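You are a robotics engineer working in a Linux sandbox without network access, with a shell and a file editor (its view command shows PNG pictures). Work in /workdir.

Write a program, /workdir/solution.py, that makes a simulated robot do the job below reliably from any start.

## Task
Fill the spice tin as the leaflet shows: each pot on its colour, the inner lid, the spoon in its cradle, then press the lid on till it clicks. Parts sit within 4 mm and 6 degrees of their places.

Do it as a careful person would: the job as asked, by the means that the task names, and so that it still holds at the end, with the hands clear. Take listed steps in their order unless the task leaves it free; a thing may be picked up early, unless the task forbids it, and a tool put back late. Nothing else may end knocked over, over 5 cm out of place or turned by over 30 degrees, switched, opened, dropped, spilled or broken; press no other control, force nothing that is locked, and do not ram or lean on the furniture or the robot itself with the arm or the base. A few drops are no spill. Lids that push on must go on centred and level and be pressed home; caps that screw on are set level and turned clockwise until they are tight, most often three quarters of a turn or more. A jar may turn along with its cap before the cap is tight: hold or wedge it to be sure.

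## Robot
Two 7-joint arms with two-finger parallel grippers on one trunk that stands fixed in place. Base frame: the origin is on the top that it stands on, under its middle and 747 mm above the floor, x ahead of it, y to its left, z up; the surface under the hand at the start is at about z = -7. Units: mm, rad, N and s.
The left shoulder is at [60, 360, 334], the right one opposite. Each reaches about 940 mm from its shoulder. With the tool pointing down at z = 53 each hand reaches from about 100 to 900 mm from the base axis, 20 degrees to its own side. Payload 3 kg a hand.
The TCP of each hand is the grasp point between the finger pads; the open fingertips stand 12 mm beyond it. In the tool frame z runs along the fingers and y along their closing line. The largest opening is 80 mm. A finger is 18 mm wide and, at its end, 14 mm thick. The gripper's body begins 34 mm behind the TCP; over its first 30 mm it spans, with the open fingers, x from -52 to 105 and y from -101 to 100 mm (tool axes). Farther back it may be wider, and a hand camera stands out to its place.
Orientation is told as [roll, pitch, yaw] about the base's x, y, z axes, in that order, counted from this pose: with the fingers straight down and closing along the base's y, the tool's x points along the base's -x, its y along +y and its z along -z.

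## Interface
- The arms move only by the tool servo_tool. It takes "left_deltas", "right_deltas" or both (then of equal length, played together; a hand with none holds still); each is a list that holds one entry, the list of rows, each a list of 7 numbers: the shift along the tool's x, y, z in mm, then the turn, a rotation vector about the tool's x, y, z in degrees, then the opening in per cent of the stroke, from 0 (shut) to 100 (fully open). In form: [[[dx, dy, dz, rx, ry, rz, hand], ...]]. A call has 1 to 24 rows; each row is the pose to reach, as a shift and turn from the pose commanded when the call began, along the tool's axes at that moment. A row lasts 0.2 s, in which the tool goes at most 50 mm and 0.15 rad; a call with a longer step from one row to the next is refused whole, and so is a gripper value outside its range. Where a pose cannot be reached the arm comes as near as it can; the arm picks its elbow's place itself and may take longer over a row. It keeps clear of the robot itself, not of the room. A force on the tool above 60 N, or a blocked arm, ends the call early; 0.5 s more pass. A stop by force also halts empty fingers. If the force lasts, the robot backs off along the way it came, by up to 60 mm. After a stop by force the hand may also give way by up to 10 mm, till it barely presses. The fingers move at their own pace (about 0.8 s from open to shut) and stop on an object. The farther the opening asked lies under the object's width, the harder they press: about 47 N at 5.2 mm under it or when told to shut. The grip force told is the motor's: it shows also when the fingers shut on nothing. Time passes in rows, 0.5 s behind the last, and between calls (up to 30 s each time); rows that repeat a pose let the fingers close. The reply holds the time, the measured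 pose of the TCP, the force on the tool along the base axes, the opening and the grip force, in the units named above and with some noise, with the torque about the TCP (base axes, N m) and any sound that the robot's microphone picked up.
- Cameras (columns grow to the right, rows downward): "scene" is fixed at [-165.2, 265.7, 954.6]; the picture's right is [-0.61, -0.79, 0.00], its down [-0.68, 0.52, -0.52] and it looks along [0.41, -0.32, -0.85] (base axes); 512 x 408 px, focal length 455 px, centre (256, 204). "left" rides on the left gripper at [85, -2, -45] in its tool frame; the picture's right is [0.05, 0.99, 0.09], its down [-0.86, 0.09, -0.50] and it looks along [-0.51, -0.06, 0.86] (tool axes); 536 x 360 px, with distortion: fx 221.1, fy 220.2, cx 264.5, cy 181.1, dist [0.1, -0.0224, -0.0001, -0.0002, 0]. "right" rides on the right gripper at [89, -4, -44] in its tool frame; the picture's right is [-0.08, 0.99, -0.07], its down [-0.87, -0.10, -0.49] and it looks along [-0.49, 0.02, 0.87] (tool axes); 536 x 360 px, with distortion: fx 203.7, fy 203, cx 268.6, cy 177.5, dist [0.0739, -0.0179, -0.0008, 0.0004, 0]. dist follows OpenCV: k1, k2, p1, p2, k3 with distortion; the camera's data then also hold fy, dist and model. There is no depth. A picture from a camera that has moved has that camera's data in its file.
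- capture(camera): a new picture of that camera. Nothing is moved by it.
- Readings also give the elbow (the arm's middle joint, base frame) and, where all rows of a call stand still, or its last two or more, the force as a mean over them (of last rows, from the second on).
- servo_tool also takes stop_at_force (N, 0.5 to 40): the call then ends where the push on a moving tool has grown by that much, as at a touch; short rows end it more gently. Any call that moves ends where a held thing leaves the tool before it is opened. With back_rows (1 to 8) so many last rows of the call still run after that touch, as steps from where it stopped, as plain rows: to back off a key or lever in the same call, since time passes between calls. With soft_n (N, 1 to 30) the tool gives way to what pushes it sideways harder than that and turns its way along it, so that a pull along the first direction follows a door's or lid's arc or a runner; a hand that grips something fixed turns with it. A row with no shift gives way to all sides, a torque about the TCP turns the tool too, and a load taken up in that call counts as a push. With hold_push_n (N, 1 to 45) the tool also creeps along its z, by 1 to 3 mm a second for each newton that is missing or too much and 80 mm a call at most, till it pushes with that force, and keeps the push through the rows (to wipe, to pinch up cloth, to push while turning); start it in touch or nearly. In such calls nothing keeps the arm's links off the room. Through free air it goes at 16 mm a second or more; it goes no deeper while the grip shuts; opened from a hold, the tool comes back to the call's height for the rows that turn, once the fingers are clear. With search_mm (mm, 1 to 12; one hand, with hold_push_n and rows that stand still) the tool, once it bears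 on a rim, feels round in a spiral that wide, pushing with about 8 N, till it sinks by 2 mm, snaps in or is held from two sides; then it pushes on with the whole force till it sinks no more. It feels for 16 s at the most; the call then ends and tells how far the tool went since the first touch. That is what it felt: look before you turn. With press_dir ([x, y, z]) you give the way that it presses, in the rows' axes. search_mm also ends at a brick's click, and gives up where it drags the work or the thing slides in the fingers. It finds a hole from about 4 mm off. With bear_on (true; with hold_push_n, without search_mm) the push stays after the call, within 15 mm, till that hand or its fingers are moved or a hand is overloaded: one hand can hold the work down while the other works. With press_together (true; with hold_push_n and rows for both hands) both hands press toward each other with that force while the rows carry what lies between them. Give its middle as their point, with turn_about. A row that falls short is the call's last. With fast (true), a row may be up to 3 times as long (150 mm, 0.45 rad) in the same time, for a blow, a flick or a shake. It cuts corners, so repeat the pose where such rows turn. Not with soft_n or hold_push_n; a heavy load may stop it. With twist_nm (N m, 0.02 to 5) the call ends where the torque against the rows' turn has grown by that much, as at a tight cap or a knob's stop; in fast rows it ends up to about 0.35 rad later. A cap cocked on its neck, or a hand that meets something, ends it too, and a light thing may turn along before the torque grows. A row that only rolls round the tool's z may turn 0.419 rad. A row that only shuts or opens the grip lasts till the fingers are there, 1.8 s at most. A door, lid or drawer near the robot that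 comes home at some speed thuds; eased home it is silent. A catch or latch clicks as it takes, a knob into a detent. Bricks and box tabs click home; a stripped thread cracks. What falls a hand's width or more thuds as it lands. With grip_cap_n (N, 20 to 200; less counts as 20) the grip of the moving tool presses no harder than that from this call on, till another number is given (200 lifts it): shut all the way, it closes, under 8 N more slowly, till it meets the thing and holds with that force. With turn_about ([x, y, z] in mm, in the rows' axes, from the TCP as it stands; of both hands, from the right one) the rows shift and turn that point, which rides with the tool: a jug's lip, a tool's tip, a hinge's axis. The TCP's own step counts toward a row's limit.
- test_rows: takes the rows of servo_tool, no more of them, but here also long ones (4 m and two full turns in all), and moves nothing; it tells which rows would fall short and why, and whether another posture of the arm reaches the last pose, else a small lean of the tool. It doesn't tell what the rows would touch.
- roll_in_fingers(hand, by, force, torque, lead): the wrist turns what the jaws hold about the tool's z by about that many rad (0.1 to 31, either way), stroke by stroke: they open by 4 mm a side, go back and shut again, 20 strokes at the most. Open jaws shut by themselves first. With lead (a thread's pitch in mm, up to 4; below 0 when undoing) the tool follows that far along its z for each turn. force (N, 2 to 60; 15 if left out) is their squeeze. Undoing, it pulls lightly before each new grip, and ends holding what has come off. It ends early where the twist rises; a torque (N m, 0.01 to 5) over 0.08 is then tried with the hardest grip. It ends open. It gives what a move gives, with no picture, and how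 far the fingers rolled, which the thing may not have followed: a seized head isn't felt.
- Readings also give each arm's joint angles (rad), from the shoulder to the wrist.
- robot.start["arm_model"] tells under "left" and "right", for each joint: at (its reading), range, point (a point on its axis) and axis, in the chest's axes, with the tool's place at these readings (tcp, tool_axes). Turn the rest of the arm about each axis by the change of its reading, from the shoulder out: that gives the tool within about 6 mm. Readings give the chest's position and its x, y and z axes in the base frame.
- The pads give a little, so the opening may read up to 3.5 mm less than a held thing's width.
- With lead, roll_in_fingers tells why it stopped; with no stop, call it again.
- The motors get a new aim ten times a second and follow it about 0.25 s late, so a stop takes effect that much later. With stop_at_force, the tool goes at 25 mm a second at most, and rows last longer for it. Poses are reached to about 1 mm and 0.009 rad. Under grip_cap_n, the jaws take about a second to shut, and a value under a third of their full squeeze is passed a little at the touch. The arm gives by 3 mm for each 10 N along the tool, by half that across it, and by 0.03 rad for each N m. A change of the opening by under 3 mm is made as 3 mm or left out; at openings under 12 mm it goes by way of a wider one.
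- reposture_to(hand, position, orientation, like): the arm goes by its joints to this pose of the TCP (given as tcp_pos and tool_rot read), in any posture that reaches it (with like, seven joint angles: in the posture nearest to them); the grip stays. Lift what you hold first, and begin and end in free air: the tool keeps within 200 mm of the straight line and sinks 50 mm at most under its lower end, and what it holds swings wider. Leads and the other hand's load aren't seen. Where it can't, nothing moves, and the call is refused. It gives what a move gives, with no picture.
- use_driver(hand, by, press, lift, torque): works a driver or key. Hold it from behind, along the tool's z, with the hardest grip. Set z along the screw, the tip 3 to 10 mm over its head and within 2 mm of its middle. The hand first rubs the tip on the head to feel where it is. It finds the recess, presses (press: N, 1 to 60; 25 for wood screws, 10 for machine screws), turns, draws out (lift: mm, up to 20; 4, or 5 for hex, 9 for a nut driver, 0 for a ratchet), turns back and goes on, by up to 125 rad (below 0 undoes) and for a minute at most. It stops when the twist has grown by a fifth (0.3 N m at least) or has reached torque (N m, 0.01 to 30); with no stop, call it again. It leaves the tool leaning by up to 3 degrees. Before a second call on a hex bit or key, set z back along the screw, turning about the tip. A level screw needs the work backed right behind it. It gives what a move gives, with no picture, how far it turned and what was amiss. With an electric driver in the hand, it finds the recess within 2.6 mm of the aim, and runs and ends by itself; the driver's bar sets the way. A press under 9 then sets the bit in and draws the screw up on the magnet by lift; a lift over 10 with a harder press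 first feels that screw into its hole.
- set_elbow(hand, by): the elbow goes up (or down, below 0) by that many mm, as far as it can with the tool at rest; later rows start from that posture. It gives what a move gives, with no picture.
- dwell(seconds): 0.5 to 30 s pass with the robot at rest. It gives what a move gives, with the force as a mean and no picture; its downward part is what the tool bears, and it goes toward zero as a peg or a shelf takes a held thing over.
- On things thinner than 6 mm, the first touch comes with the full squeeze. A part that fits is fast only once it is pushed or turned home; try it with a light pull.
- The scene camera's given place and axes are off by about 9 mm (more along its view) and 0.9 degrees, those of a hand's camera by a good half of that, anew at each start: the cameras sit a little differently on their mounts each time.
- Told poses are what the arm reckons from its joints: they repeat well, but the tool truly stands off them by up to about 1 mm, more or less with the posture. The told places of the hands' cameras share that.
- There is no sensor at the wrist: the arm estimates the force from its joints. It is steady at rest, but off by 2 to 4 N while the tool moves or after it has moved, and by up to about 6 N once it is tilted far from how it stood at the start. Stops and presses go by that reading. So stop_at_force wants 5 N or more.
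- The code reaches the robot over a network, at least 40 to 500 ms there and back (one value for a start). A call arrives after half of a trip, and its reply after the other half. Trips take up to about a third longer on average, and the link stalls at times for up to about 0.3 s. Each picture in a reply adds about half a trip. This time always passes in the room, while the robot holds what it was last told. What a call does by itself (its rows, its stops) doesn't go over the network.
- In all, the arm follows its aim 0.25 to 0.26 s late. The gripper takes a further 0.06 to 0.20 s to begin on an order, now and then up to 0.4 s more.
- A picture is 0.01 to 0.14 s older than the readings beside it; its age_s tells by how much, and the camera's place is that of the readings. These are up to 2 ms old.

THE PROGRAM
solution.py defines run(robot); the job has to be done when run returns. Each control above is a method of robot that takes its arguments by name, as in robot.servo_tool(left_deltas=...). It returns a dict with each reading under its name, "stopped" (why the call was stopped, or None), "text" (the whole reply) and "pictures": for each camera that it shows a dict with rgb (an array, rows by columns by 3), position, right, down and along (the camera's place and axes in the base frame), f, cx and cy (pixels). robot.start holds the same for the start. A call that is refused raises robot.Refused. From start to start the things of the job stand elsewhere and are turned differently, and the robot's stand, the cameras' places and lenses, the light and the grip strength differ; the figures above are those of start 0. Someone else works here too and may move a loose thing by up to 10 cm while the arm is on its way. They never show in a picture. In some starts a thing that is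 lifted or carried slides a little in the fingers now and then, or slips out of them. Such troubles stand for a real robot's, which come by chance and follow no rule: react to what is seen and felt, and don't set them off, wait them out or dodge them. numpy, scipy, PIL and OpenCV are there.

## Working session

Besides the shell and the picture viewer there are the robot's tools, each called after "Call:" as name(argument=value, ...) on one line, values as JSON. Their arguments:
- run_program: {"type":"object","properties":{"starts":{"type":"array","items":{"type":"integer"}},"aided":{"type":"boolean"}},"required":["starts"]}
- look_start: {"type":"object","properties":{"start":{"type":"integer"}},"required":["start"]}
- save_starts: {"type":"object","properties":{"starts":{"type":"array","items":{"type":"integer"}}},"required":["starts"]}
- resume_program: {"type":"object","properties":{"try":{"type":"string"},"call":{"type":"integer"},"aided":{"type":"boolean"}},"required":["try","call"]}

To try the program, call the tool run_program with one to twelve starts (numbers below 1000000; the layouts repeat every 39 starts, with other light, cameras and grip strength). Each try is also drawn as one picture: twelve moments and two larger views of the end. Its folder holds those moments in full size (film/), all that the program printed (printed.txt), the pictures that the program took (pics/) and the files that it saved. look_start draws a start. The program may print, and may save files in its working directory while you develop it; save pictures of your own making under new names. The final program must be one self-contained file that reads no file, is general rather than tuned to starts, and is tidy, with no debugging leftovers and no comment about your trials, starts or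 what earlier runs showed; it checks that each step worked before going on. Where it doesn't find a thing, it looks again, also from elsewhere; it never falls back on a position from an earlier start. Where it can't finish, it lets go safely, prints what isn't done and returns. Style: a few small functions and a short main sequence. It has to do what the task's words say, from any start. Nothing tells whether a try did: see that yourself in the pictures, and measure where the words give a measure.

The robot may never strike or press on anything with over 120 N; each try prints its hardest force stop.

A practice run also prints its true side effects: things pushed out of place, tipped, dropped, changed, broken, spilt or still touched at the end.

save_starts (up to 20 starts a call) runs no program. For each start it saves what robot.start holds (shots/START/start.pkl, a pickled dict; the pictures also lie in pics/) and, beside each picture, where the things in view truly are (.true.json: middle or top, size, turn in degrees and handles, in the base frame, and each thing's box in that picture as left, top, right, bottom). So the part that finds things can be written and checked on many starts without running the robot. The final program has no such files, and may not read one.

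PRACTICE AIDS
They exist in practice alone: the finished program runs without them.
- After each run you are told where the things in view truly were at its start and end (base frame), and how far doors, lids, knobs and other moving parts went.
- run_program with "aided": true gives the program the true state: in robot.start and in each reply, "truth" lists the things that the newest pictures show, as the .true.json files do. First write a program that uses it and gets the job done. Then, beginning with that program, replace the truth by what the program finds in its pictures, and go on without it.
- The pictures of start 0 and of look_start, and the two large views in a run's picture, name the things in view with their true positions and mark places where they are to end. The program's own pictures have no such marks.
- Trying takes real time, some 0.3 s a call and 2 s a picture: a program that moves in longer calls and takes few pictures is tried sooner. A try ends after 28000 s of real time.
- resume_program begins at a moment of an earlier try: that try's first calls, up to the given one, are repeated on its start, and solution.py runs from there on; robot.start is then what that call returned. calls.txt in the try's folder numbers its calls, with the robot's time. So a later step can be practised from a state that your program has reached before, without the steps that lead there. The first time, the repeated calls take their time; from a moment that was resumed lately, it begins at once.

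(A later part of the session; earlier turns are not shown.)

```bash
cd /workdir && ls -la . src runs && cat src/a_head.py src/b_parts.py
```

```text
.:
total 68
drwxr-xr-x  8 agent agent 4096 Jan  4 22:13 .
drwxr-xr-x 22 root  root  4096 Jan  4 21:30 ..
-rw-r--r--  1 agent agent 1277 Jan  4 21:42 base.py
-rw-r--r--  1 agent agent 7553 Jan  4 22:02 dev.py
-rw-r--r--  1 agent agent 1269 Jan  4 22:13 dv.py
-rw-r--r--  1 agent agent 1776 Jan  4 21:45 kin.py
drwxr-xr-x  2 agent agent 4096 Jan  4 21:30 pics
drwxr-xr-x  9 agent agent 4096 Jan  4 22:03 runs
drwxr-xr-x 42 agent agent 4096 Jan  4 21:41 shots
-rw-r--r--  1 agent agent 9392 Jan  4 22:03 solution.py
drwxr-xr-x  2 agent agent 4096 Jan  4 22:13 src
drwxr-xr-x  3 agent agent 4096 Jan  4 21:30 start0
-rw-r--r--  1 agent agent  867 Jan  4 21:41 tab.py
drwxr-xr-x  2 agent agent 4096 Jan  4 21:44 tmp

runs:
total 36
drwxr-xr-x 9 agent agent 4096 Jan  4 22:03 .
drwxr-xr-x 8 agent agent 4096 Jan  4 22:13 ..
drwxr-xr-x 3 agent agent 4096 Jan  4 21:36 002_start1
drwxr-xr-x 4 agent agent 4096 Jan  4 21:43 004_start0
drwxr-xr-x 4 agent agent 4096 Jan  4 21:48 005_start0
drwxr-xr-x 4 agent agent 4096 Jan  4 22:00 006_start0
drwxr-xr-x 4 agent agent 4096 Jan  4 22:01 006_start21
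drwxr-xr-x 4 agent agent 4096 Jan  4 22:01 006_start39
drwxr-xr-x 4 agent agent 4096 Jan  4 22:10 007_start0

src:
total 40
drwxr-xr-x 2 agent agent  4096 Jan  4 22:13 .
drwxr-xr-x 8 agent agent  4096 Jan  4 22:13 ..
-rw-r--r-- 1 agent agent  1641 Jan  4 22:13 a_head.py
-rw-r--r-- 1 agent agent  6437 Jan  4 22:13 b_parts.py
-rw-r--r-- 1 agent agent 11894 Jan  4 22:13 c_see.py
-rw-r--r-- 1 agent agent   731 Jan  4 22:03 exp_common.py
-rw-r--r-- 1 agent agent  3448 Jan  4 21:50 explore_arm.py
"""Fill the spice tin: seven pots, the inner lid, the spoon, then press the lid on.

Lengths are in mm. A pose is a 4 x 4 matrix in the base frame; a thing's own frame lies
in the middle of its foot, with z up. Things are found by matching their outlines to the
pictures of the hand cameras.
"""
import itertools
from collections import namedtuple

import cv2
import numpy as np
from numpy.lib.stride_tricks import sliding_window_view
from numpy.linalg import inv, norm
from scipy.optimize import linear_sum_assignment
from scipy.spatial.transform import Rotation


# ---------------------------------------------------------------- poses

def shift(x=0.0, y=0.0, z=0.0):
    pose = np.eye(4)
    pose[:3, 3] = x, y, z
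    return pose


def turn(x=0.0, y=0.0, z=0.0):
    pose = np.eye(4)
    pose[:3, :3] = cv2.Rodrigues(np.array([x, y, z], float))[0]
    return pose


def grow(factor):
    return np.diag([factor, factor, factor, 1.0])


def apply(pose, points):
    return points @ pose[:3, :3].T + pose[:3, 3]


def raised(pose, height):
    """The pose, lifted to at least that height."""
    return shift(z=max(0.0, height - pose[2, 3])) @ pose


def heading(pose):
    """The turn about the vertical of a roughly upright frame."""
    return np.arctan2(pose[1, 0] - pose[0, 1], pose[0, 0] + pose[1, 1])


def wrap(angle):
    return (angle + np.pi) % (2 * np.pi) - np.pi


def around(count):
    return np.arange(count) * 2 * np.pi / count


def unit(vectors):
    return vectors / (norm(vectors, axis=-1, keepdims=True) + 1e-9)


def lattice(*axes):
    return np.array(list(itertools.product(*axes)), float)


DOWN = turn(y=np.pi)


# ---------------------------------------------------------------- the parts

def loop(half_x, half_y=None, x=0.0, y=0.0, corner=None):
    """Evenly spaced points, anticlockwise, on a circle, an oval or a rounded box."""
    half = np.array([half_x, half_y or half_x], float)
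    bend = half if corner is None else corner
    angle = (np.arange(73) + 0.5) * np.pi / 36
    rays = np.c_[np.cos(angle), np.sin(angle)]
    points = (x, y) + np.sign(rays) * (half - bend) + rays * bend
    run = np.r_[0, np.cumsum(norm(np.diff(points, axis=0), axis=1))]
    stops = np.linspace(0, run[-1], int(16 + run[-1] / 7), endpoint=False)
    return np.column_stack([np.interp(stops, run, column) for column in points.T])


def at_height(plan, z):
    return np.c_[plan, np.full(len(plan), z)]


def disc(radius, bottom, top):
    return 0, 0, 0, radius, bottom, top


# Sizes are those of a set with a 200 mm tin; the true scale is measured on the tin.
# walls: (loop, bottom, top); tubes: (x, y, inner radius, outer radius, bottom, top);
# skin: points that show the colour; hold: (x, lowest fingertip height, width) of the grip.
Shape = namedtuple("Shape", "walls tubes skin hold is_round")

WELLS = np.r_[[(0.0, 0.0)], 63.4 * np.c_[np.cos(around(6)), np.sin(around(6))]]
FLOOR, WELL_TOP, LEDGE, LID_SEAT, RIM = 4.0, 14.0, 60.0, 64.0, 74.0
CRADLE = shift(0, -48, 6)

TIN = Shape(
    walls=[(loop(99.8), RIM, RIM), (loop(96.5), RIM, RIM), (loop(93), LEDGE, LEDGE)]
    + [(loop(21.5, x=x, y=y), 4.4, 4.4) for x, y in WELLS],
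    tubes=[(0, 0, 96.5, 100, 0, RIM), (0, 0, 93, 100, 0, LEDGE)]
    + [(x, y, 29, 31.7, 0, WELL_TOP) for x, y in WELLS],
    skin=at_height(loop(12), 4.4), hold=None, is_round=False)
POT = Shape(
    walls=[(loop(27.3), 1.0, 36.1), (loop(27.4), 36.1, 36.1), (loop(22.3), 36.3, 36.3),
           (loop(7.8), 34.3, 52.2)],
    tubes=[disc(27.3, 0, 34), (0, 0, 22.3, 27.3, 0, 36), disc(7.8, 34, 52.7)],
    skin=np.vstack([at_height(loop(r), z) for r, z in ((27.5, 7), (27.5, 30), (25, 36), (8, 46))]),
    hold=(0, 37.5, 15.5), is_round=True)
INNER_LID = Shape(
    walls=[(loop(95.6), 2.2, 2.2), (loop(9), 3, 17.5), (loop(50, 17, y=-48, corner=11), 3, 9.5)],
    tubes=[disc(95.6, 0, 2.5), disc(9, 3, 18.3)]
    + [(x, -48, 0, 15, 3, 6) for x in (-33, -11, 11, 33)],
    skin=np.vstack([at_height(loop(5), 18.3), at_height(loop(40, 9, y=-48), 6)]),
    hold=(0, 4.5, 18), is_round=False)
SPOON = Shape(
    walls=[(loop(17, 12, x=-27), 8, 8), (loop(27.3, 5.5, x=16.7, corner=4), 1, 7.3)],
    tubes=[(-27, 0, 0, 11, 0, 8)] + [(x, 0, 0, 4.5, 0, 8) for x in range(-11, 40, 10)],
    skin=np.vstack([at_height(loop(12, 7, x=-27), 8), at_height(loop(22, 2, x=17), 8)]),
    hold=(0, 1.5, 11), is_round=False)
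LID = Shape(
    walls=[(loop(103.8), 22, 22), (loop(104.4), 0, 21.2), (loop(15), 22.5, 42.5)],
    tubes=[disc(104.4, 0, 21.5), disc(15, 22, 44)],
    skin=np.vstack([at_height(loop(9), 44), at_height(loop(15.2), 34)]),
    hold=(0, 24.5, 30), is_round=True)

# Colours as red, green and blue shares of the white board's.
POT_COLOURS = {  # in the leaflet's order
    "purple": (0.45, 0.20, 0.60), "red": (0.80, 0.18, 0.15), "yellow": (0.95, 0.75, 0.12),
    "orange": (0.95, 0.45, 0.10), "green": (0.25, 0.55, 0.20), "blue": (0.15, 0.32, 0.70),
    "black": (0.17, 0.17, 0.17)}
BRASS, WALNUT = (0.75, 0.58, 0.25), (0.40, 0.24, 0.15)


class Thing:
    def __init__(self, name, shape, colour, scale=1.0, pose=None):
        self.name, self.shape, self.colour = name, shape, colour
        self.scale, self.pose = scale, pose
        self.radius = scale * max(np.hypot(x, y) + r for x, y, _, r, _, _ in shape.tubes)
        self.height = scale * max(tube[5] for tube in shape.tubes)

    def at(self, pose):
        return Thing(self.name, self.shape, self.colour, self.scale, pose)

    @property
    def frame(self):
        return self.pose @ grow(self.scale)

    def hides(self, points, eye):
        """Which of the points lie behind this thing, seen from the eye."""
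        points, eye = apply(inv(self.frame), points), apply(inv(self.frame), eye)
        x, y, inner, outer, bottom, top = np.array(self.shape.tubes).T[..., None]
        dx, dy, dz = (eye - points).T + 1e-9
        px, py = points[:, 0] - x, points[:, 1] - y
        ends = (np.array([bottom + 0.6, top - 0.6]) - points[:, 2]) / dz
        enter, leave = np.clip(np.sort(ends, axis=0), 0, 1)
        nearest = np.clip(-(px * dx + py * dy) / (dx * dx + dy * dy), enter, leave)
        first, middle, last = (np.hypot(px + t * dx, py + t * dy) for t in (enter, nearest, leave))
        crossed = (middle < outer - 0.6) & (np.maximum(first, last) > inner + 0.6)
        return (crossed & (leave > enter)).any(axis=0)

    def distance(self, points):
        """How far the points are from this thing (below zero inside it)."""
        px, py, pz = np.moveaxis(apply(inv(self.frame), points), -1, 0)
        least = np.inf
        for x, y, inner, outer, bottom, top in self.shape.tubes:
            radius = np.sqrt((px - x) ** 2 + (py - y) ** 2)
            across = np.maximum(radius - outer, inner - radius)
            least = np.minimum(least, np.maximum(across, np.maximum(pz - top, bottom - pz)))
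        return least * self.scale

    def offset(self, pose):
        """How far this thing is from that pose, in mm and in degrees."""
        step = inv(pose) @ self.pose
        cosine = step[2, 2] if self.shape.is_round else (np.trace(step[:3, :3]) - 1) / 2
        middle = np.array([0, 0, self.height / 2])
        return norm(apply(step, middle) - middle), np.degrees(np.arccos(np.clip(cosine, -1, 1)))


def silhouette(shape, eye):
    """Points on the outline of a shape as the eye sees it, and the outline's directions."""
    points, tangents = [], []
    for plan, bottom, top in shape.walls:
        along = at_height(unit(np.roll(plan, -1, axis=0) - np.roll(plan, 1, axis=0)), 0)
        facing = along[:, 1] * (eye[0] - plan[:, 0]) > along[:, 0] * (eye[1] - plan[:, 1])
        for z, shown in ((top, facing != (eye[2] > top)), (bottom, facing != (eye[2] < bottom))):
            points.append(at_height(plan[shown], z))
            tangents.append(along[shown])
        flanks = plan[facing != np.roll(facing, 1)]
        for z in np.arange(bottom + 2, top - 1, 3.0):
            points.append(at_height(flanks, z))
            tangents.append(at_height(0 * flanks, 1))
    return np.vstack(points), np.vstack(tangents)
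```

```bash
cd /workdir && cat src/c_see.py
```

```text
# ---------------------------------------------------------------- seeing

TILE, CELL = 120, 3
FINGER_BOXES = [lattice((-10, 10), (-1, 15.5), (-7, 12.5)), lattice((-12, 12), (6, 28), (-36, -5))]


def sample(image, pixels):
    """The image at a two-dimensional array of pixel positions."""
    return cv2.remap(image, pixels.astype(np.float32), None, cv2.INTER_LINEAR,
                     borderMode=cv2.BORDER_REPLICATE)


class View:
    """One picture of a hand camera. Its methods take points in the camera's frame."""

    def __init__(self, arm, picture):
        self.arm, self.tool, self.opening = arm, arm.pose, arm.opening
        told = np.eye(4)
        told[:3] = np.column_stack([picture[key] for key in ("right", "down", "along", "position")])
        self.mount = inv(self.tool) @ told
        self.focal = np.array([picture["f"], picture.get("fy", picture["f"])])
        self.centre = np.array([picture["cx"], picture["cy"]])
        self.distortion = picture.get("dist", np.zeros(5))
        self.rgb = cv2.GaussianBlur(picture["rgb"].astype(np.float32), (0, 0), 0.6)
        self.tone = np.log(self.rgb + 0.4 * self.rgb.mean())

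    @property
    def pose(self):
        return self.tool @ self.arm.camera_fix @ self.mount

    def pixels(self, points):
        depth = np.maximum(points[..., 2], 0.45 * norm(points, axis=-1))
        x, y = points[..., 0] / depth, points[..., 1] / depth
        k1, k2, p1, p2, k3 = self.distortion
        square = x * x + y * y
        gain = 1 + square * (k1 + square * (k2 + square * k3)) + 2 * (p1 * y + p2 * x)
        return np.stack([x * gain + p2 * square, y * gain + p1 * square], -1) * self.focal + self.centre

    def shows(self, points, past_fingers=True):
        """Which of the points fall in the picture, and not on the fingers."""
        mask = np.zeros(self.rgb.shape[:2], np.uint8)
        mask[4:-4, 4:-4] = 1
        from_tool = inv(self.pose) @ self.tool
        for box, side in itertools.product(FINGER_BOXES if past_fingers else [], (-1, 1)):
            corners = apply(from_tool, (box + (0, self.opening / 2, 0)) * (1, side, 1))
            cv2.fillConvexPoly(mask, cv2.convexHull(self.pixels(corners).astype(np.int32)), 0)
        pixels = np.clip(self.pixels(points), 0, np.array(mask.shape[::-1]) - 1).astype(int)
        return (mask[pixels[..., 1], pixels[..., 0]] > 0) & (unit(points)[..., 2] > 0.5)

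    def edges(self, points, tangents, reach):
        """For each outline point: its normal, the pixels along that to an edge, and a weight."""
        pixels = self.pixels(points)
        along = unit(self.pixels(points + 0.1 * tangents) - pixels)
        normals = along[:, ::-1] * (-1, 1)
        steps = np.arange(-np.ceil(reach) - 1, np.ceil(reach) + 1.1, 0.5)
        lines = pixels[:, None] + normals[:, None] * steps[:, None]
        before, after = (sample(self.tone, lines + side * along[:, None]) for side in (-0.7, 0.7))
        slope = norm((before + after)[:, 2:] - (before + after)[:, :-2], axis=2) / 2
        askew = norm(after - before, axis=2)[:, 2:-2] / 1.4
        left, middle, right, steps = slope[:, :-2], slope[:, 1:-1], slope[:, 2:], steps[2:-2]
        strength = np.maximum(middle - 1.5 * askew, 0) * (middle >= np.maximum(left, right))
        best = np.argmax(np.sqrt(strength) * np.exp(-(steps / reach) ** 2), axis=1)
        chosen = np.arange(len(points)), best
        fine = (right - left)[chosen] / np.maximum((2 * middle - left - right)[chosen], 1e-6)
        return normals, steps[best] + np.clip(fine, -1, 1) / 4, np.minimum(strength[chosen] / 0.07, 1)

    def edge_map(self, xs, ys, z):
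        """Edge directions (as doubled angles) on a level grid, and where the grid is seen."""
        points = apply(inv(self.pose), np.dstack([*np.meshgrid(xs, ys), np.full((len(ys), len(xs)), z)]))
        blur = 0.35 * CELL * self.focal[0] / (self.pose[2, 3] - z)
        plan = sample(cv2.GaussianBlur(self.tone, (0, 0), blur), self.pixels(points))
        slope = cv2.Sobel(plan, -1, 0, 1) - 1j * cv2.Sobel(plan, -1, 1, 0)
        doubled = (slope * slope).sum(axis=2) / 64
        seen = self.shows(points)
        return seen * doubled / (np.abs(doubled) + 0.07 ** 2), seen.astype(np.float32)


def visible(view, points, covers):
    """Which of the points (base frame) the view shows, with those things in the way."""
    shown = view.shows(apply(inv(view.pose), points))
    for thing in covers:
        shown &= ~thing.hides(points, view.pose[:3, 3])
    return shown


def align(views, outline, placing, spread, reaches=(5, 3.5, 2.5, 1.5, 1)):
    """Fit parameters, expected within +-spread, so that an outline lies on the pictures' edges.

    placing(parameters, view) maps the model into the camera's frame, and outline(view, that map)
    gives its visible points and tangents. Returns the parameters and the share that fits.
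    """
    count = len(spread)
    x = np.zeros(count)
    for reach in reaches:
        table = [np.zeros((0, count + 3))]
        for view in views:
            placed = placing(x * spread, view)
            points, tangents = outline(view, placed)
            if len(points) < 8:
                continue
            seen = apply(placed, points)
            span = max(1.5, reach * view.focal[0] / np.median(seen[:, 2]))
            normals, offsets, weights = view.edges(seen, tangents @ placed[:3, :3].T, span)
            nudged = [apply(placing((x + d) * spread, view), points) for d in 1e-3 * np.eye(count)]
            slopes = 1e3 * ((view.pixels(np.array(nudged)) - view.pixels(seen)) * normals).sum(axis=2)
            table.append(np.c_[slopes.T, offsets, weights, np.full(len(points), span / 3)])
        table = np.vstack(table)
        slopes, (offsets, weights, slack) = table[:, :count], table[:, count:].T
        step = np.zeros(count)
        for _ in range(5):
            weighted = slopes.T * weights / (1 + ((offsets - slopes @ step) / slack) ** 2)
            step = np.linalg.solve(weighted @ slopes + np.eye(count), weighted @ offsets - x)
        x += step
    fits = np.abs(offsets - slopes @ step) < 1.5 * slack
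    return x * spread, (weights * fits).sum() / (len(fits) + 10)


def fit(thing, views, covers=(), spread=(5, 5, 5, 0.1, 0.1, 0.1)):
    """The thing as it fits the views best near its pose, and the share of its outline that fits."""
    pivot = thing.pose @ shift(z=0.7 * thing.height)
    back = inv(pivot) @ thing.pose

    def posed(x):
        return pivot @ shift(*x[:3]) @ turn(*x[3:]) @ back

    def outline(view, placed):
        points, tangents = silhouette(thing.shape, inv(placed)[:3, 3])
        itself = thing.at(view.pose @ placed @ grow(1 / thing.scale))
        shown = visible(view, apply(itself.frame, points), [itself, *covers])
        return points[shown], tangents[shown]

    views = [view for view in views if norm(view.pose[:3, 3] - pivot[:3, 3]) < 620]
    covers = [other for other in covers if other.distance(pivot[:3, 3]) < thing.radius + 120]
    spread = np.multiply(spread, [1, 1, 1, 1, 1, not thing.shape.is_round])
    x, score = align(views, outline, lambda x, view: inv(view.pose) @ posed(x) @ grow(thing.scale), spread)
    return thing.at(posed(x)), score


def hunt(guesses, views, area, count):
    """Slide the guesses (things at the origin) over the area; the likeliest placings of them."""
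    (left, near), (right, far) = area
    border, size = 180, TILE // CELL
    xs = np.arange(left - border, right + TILE + border, CELL)
    ys = np.arange(near - border, far + TILE + border, CELL)
    level = np.median([(g.pose @ shift(z=0.6 * g.height))[2, 3] for g in guesses])
    maps = [[sliding_window_view(m, (size, size)) for m in view.edge_map(xs, ys, level)] for view in views]
    peaks = []
    for x, y in lattice(np.arange(left, right, TILE), np.arange(near, far, TILE)) + TILE / 2:
        sights = np.array([apply(inv(view.pose), np.array([x, y, level])) for view in views])
        nearest = [k for k in np.argsort(norm(sights, axis=1)) if unit(sights[k])[2] > 0.6][:4]
        for guess in guesses if nearest else []:
            frame = shift(x, y) @ guess.frame
            votes, voters = np.zeros((size, size)), 0.5
            for k in nearest:
                eye = views[k].pose[:3, 3]
                points, tangents = silhouette(guess.shape, apply(inv(frame), eye))
                rays = apply(frame, np.array([points[::2], points[::2] + 0.1 * tangents[::2]])) - eye
                spots, ahead = eye[:2] + rays[..., :2] * (level - eye[2]) / rays[..., 2:]
                cells = np.round((spots - (xs[0], ys[0])) / CELL).astype(int) - size // 2
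                column, row = np.clip(cells, 0, (len(xs) - size, len(ys) - size)).T
                doubled = ((unit(ahead - spots) @ (1, -1j)) ** 2).astype(np.complex64)
                votes += np.tensordot(doubled, maps[k][0][row, column], 1).real / len(row)
                voters += maps[k][1][row[::4], column[::4]].mean(axis=0)
            votes = cv2.GaussianBlur(votes / voters, (0, 0), 0.6)
            for row, column in np.argwhere((votes == cv2.dilate(votes, np.ones((13, 13)))) & (votes > 0.1)):
                spot = (x, y) + CELL * (np.array([column, row]) - size // 2)
                peaks.append((votes[row, column], spot, guess))
    chosen = []
    for _, spot, guess in sorted(peaks, key=lambda peak: -peak[0]):
        if len(chosen) < count and sum(norm(spot - other) < 30 for other, _ in chosen) < 3:
            chosen.append((spot, guess))
    return [guess.at(shift(*spot) @ guess.pose) for spot, guess in chosen]


def colours_at(points, views, covers):
    """The colours that the views show at the points, as shares of white."""
    found = [np.zeros((0, 3))]
    for view in views:
        colours = sample(view.rgb, view.pixels(apply(inv(view.pose), points))[None])[0]
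        found.append(colours[visible(view, points, covers)] / view.arm.white)
    return np.vstack(found)


def colour_gap(colours, wanted):
    """How unlike the wanted colour the samples are; glare and labels on a part of them don't count."""
    def traits(rgb):
        total = np.sum(rgb, axis=-1, keepdims=True)
        return np.concatenate([(rgb - total / 3) / (total + 0.15), 0.1 * np.log(total + 0.15)], axis=-1)

    if len(colours) < 5:
        return 1.0
    return np.quantile(norm(traits(colours) - traits(np.array(wanted)), axis=1), 0.35)


def pad_edges():
    """The dark pads' edges on the open fingers (tool frame): points, tangents and outward normals."""
    edges = [((8.5, 49.5, -3), (8.5, 49.5, 7), (0, 1, 0)), ((8.5, 41.5, 10), (8.5, 47.5, 10), (0, 0, 1)),
             ((-6, 48.7, -5.2), (7, 48.7, -5.2), (0, 1, 0))]
    rows = [np.array([point, unit(np.subtract(end, start)), outward]) * (1, side, 1)
            for start, end, outward in edges for point in np.linspace(start, end, 10) for side in (-1, 1)]
    return np.swapaxes(rows, 0, 1)


def centre_camera(arm, views):
    """Correct the place of a hand's camera by where it sees that hand's open fingers."""
    points, tangents, outward = pad_edges()
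    from_tool = inv(views[0].pose) @ views[0].tool
    shade = np.median([view.tone.mean(axis=2) for view in views], axis=0)
    tries = lattice(range(-12, 13), range(-12, 13), range(-20, 21, 2)) @ from_tool[:3, :3]
    outside, inside = (sample(shade, views[0].pixels(apply(from_tool, tries[:, None] + points + side * outward)))
                       for side in (1.0, -1.0))
    rough = tries[np.argmax(np.clip(outside - inside, -0.5, 0.5).sum(axis=1))]

    def outline(view, placed):
        shown = view.shows(apply(placed, points), past_fingers=False)
        return points[shown], tangents[shown]

    fine, _ = align(views, outline, lambda x, view: inv(view.pose) @ view.tool @ shift(*rough + x),
                    np.full(3, 3.0), reaches=(2, 1.5, 1, 1))
    arm.camera_fix = shift(*-rough - fine) @ arm.camera_fix
```

```bash
cd /workdir && cat src/explore_arm.py src/exp_common.py kin.py tab.py dv.py
```

```text
import pickle, time
class Arm:
    def __init__(self, robot, side):
        self.robot, self.side = robot, side
        self.sign = 1 if side == "left" else -1
        self.shoulder = np.add(robot.start["chest position"], robot.start["arm_model"][side]["point"][0])
        self.width = 80.0
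        self.read(robot.start)
    def read(self, reply):
        self.pose = shift(*reply[self.side + "_tcp_pos"])
        self.pose[:3, :3] = Rotation.from_euler("xyz", reply[self.side + "_tool_rot"]).as_matrix()
        self.pose = self.pose @ DOWN
        self.reply = reply
        return reply
    def rows(self, poses):
        steps = [inv(self.pose) @ pose for pose in poses]
        return {self.side + "_deltas": [[[*s[:3, 3].tolist(), *Rotation.from_matrix(s[:3, :3]).as_rotvec(degrees=True).tolist(), self.width / 0.8] for s in steps]]}
    def polar(self, pose):
        x, y, _ = pose[:3, 3] - self.shoulder
        bearing = np.arctan2(y, x)
        local = turn(z=-bearing) @ pose @ DOWN
        middle = -self.sign * np.pi / 4
        roll = middle + wrap(heading(local) - middle)
        lean = Rotation.from_matrix((local @ turn(z=-roll))[:3, :3]).as_rotvec()
        return np.array([bearing, np.hypot(x, y), pose[2, 3], lean[0], lean[1], roll])
    def arc(self, a, b, count):
        return [shift(*self.shoulder[:2]) @ turn(z=bearing) @ shift(r, 0, z) @ turn(lx, ly) @ turn(z=roll) @ DOWN
                for bearing, r, z, lx, ly, roll in np.linspace(self.polar(a), self.polar(b), count + 1)[1:]]
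    def follow(self, corners, pace=45.0, **options):
        path, last = [], self.pose
        for corner in corners:
            step = inv(last) @ corner
            spin = Rotation.from_matrix(step[:3, :3]).as_rotvec()
            count = int(max(norm(step[:3, 3]) / pace, norm(spin) / 0.13)) + 1
            path += [last @ shift(*step[:3, 3] * k / count) @ turn(*spin * k / count) for k in range(1, count + 1)]
            last = corner
        for k in range(0, len(path), 24):
            reply = self.read(self.robot.servo_tool(**self.rows(path[k:k + 24]), **options))
            if reply["stopped"] or "out of reach" in reply["text"]:
                print('SHORT', extra(reply)); return False
        return True
    def travel(self, pose):
        path = self.arc(self.pose, pose, 6)
        t = self.robot.test_rows(**self.rows(path))
        if 'fall short' in t['text']:
            print('TEST', t['text'][:200])
            b, r, z, lx, ly, roll = self.polar(pose)
            try:
                self.read(self.robot.reposture_to(hand=self.side, position=pose[:3,3].tolist(), orientation=Rotation.from_matrix((pose@DOWN)[:3,:3]).as_euler('xyz').tolist(), like=[-self.sign*b,0,0,2.4,0,0.8,self.sign*roll]))
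                return True
            except self.robot.Refused as e:
                print('REF', e); return False
        return self.follow(path)
    def look(self):
        r = self.robot.capture(camera=self.side)
        d = dict(r['pictures'][self.side]); d['tool'] = self.pose.copy(); d['side'] = self.side; d['truth']=r.get('truth'); d['opening']=self.reply[self.side+'_opening']
        return d
def extra(r): return ' | '.join(l for l in r['text'].split('\n') if not l.startswith(('left_','right_','chest','left joints','right joints')))
def viewpose(target, dist, yaw, pitch):
    return shift(*target) @ turn(z=yaw) @ turn(y=pitch) @ DOWN @ shift(*(np.array([0.5,0,-0.866])*dist - [87,0,-45]))
LOG=open('log.txt','w')
def log(*a): print(*a,file=LOG,flush=True)
np.set_printoptions(precision=2,suppress=True,linewidth=200)
def tr(a,name):
    for cam in (a.side,'scene'):
        for t in a.robot.capture(camera=cam)['truth']:
            if name in t['name']: return t
def st(t): return (t['centre'],t['yaw'],t['tilt'],t['foot_top_z']) if t else None
def grip(a,w,n=4,**k):
    a.width=w; a.read(a.robot.servo_tool(**a.rows([a.pose]*n),**k)); return a.reply[a.side+'_opening'],a.reply[a.side+'_grip_force']
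def state(a): return a.pose[:3,3],a.reply[a.side+'_force'],a.reply[a.side+'_opening'],extra(a.reply)
def park(a): a.travel(shift(200,a.sign*780,330)@turn(z=a.sign*1.2)@DOWN)
def up(P,z): Q=P.copy(); Q[2,3]=z; return Q
import numpy as np
from scipy.spatial.transform import Rotation as Rot
DOWN = np.diag([-1.0, 1.0, -1.0])
RANGE=np.array([[-2.86234, 2.86234], [-1.72788, 1.72788], [-2.86234, 2.86234], [0.10472, 3.03687], [-2.86234, 2.86234], [-0.57596, 3.12414], [-3.64774, 2.07694]])
def rz(a): return Rot.from_rotvec(np.multiply.outer(a,[0,0,1.])).as_matrix()
def ry(a): return Rot.from_rotvec(np.multiply.outer(a,[0,1.,0])).as_matrix()
A=np.array([82.5,0,316.]);B=np.array([-82.5,0,384.]);C=np.array([-88.,0,207.]);S=np.array([60.,-360,334]);M=np.diag([1.,-1,1])
def fk(side,q):
    R3=rz(q[0])@ry(q[1])@rz(q[2]);E=S+R3@A;R4=R3@ry(q[3]);W=E+R4@B;R6=R4@rz(q[4])@ry(q[5]);p=W+R6@C;R=R6@rz(q[6])
    return (p,R) if side=='right' else (M@p,M@R@M)
def ik(side,p,R,n=240):
    if side=='left': p,R=M@p,M@R@M
    q7=np.tile(np.linspace(*RANGE[6],n),2); flip=np.repeat([0,1],n)
    R6=R@rz(-q7); v=p-R6@C-S
    la,lb=np.linalg.norm(A),np.linalg.norm(B)
    with np.errstate(invalid='ignore'):
        q4=np.arccos(((v*v).sum(1)-la*la-lb*lb)/(2*la*lb))+np.arctan2(A[0],A[2])-np.arctan2(B[0],B[2])
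        ux=A[0]*np.cos(q4)-A[2]*np.sin(q4)+B[0]; uz=A[0]*np.sin(q4)+A[2]*np.cos(q4)+B[2]
        v6=np.einsum('nji,nj->ni',R6,v)
        q5=np.arcsin(-v6[:,1]/ux)
    q5=np.where(flip,np.sign(q5)*np.pi-q5,q5)
    q6=np.arctan2(ux*np.cos(q5),uz)-np.arctan2(v6[:,0],v6[:,2]); q6=(q6+1.5)%(2*np.pi)-1.5
    ok=np.isfinite(q6)
    if not ok.any(): return np.zeros((0,7))
    q4,q5,q6,q7,R6=q4[ok],q5[ok],q6[ok],q7[ok],R6[ok]
    e=Rot.from_matrix(R6@ry(-q6)@rz(-q5)@ry(-q4)).as_euler('ZYZ')
    e2=np.c_[e[:,0]-np.sign(e[:,0])*np.pi,-e[:,1],e[:,2]-np.sign(e[:,2])*np.pi]
    t=np.c_[q4,q5,q6,q7]
    return np.r_[np.c_[e,t],np.c_[e2,t]]
def margin(q): return np.minimum(q-RANGE[:,0],RANGE[:,1]-q).min(-1)
import json,pickle,numpy as np,cv2
def truth(i):
    T={}
    for c in ['scene','left','right']:
        for t in json.load(open(f'shots/{i}/pics/000_{c}.true.json'))['things']: T[t['name']]=t
    return T
if __name__=='__main__':
  for i in range(40):
    T=truth(i); s=pickle.load(open(f'shots/{i}/start.pkl','rb'))
    sc=s['pictures']['scene']
    f=lambda n:(' '.join('%d'%v for v in T[n]['centre'])+'|'+' '.join('%d'%v for v in T[n]['size'])+'|y%d t%d'%(T[n]['yaw'],T[n]['tilt'])) if n in T else '-'
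    print(i,'cam',sc['position'].round(),sc['f'],sc['rgb'].shape[:2],'TIN',f('steel spice tin'),'IN',f('flat inner lid'),'SP',f('brass spice spoon'),'LID',f('spice tin lid'))
    ex=[n for n in T if 'pot' not in n and n not in('steel spice tin','flat inner lid','brass spice spoon','spice tin lid','leaflet','white prep board')]
    if ex: print('   extra',ex)
"""offline helpers built on the real source"""
import pickle,time,glob,json,sys,os
for f in ('a_head','b_parts','c_see'): exec(compile(open(f'/workdir/src/{f}.py').read(),f,'exec'))
np.set_printoptions(precision=2,suppress=True,linewidth=200)
class FakeArm:
    def __init__(s,side): s.side=side; s.camera_fix=np.eye(4); s.white=np.full(3,170.)
def loadshots(p):
    arms={s:FakeArm(s) for s in ('left','right')}; V=[]; T={}
    for d in pickle.load(open(p,'rb')):
        a=arms[d['side']]; a.pose=d['tool']; a.opening=d['opening']; v=View(a,d); v.tag=d['tag']; v.truth={t['name']:t for t in d['truth'] or []}; V.append(v); T.update(v.truth)
    return arms,V,T
def draw(v,things,k=2,covers=()):
    img=cv2.resize(np.uint8(v.rgb[...,::-1]),None,fx=k,fy=k,interpolation=cv2.INTER_CUBIC)
    for t in things:
        P=apply(t.frame,silhouette(t.shape,apply(inv(t.frame),v.pose[:3,3]))[0]); P=P[visible(v,P,[t,*covers])]
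        for u in (v.pixels(apply(inv(v.pose),P))+.5)*k-.5: cv2.circle(img,(int(u[0]*16),int(u[1]*16)),12,(0,255,0),-1,cv2.LINE_AA,4)
    return img
def desc(t): return '%s c%s foot%.1f yaw%.1f tilt%.1f'%(t.name[:8],apply(t.pose,np.array([0,0,t.height/2])).round(1),t.pose[2,3],np.degrees(heading(t.pose)),np.degrees(np.arccos(min(1,t.pose[2,2]))))
```

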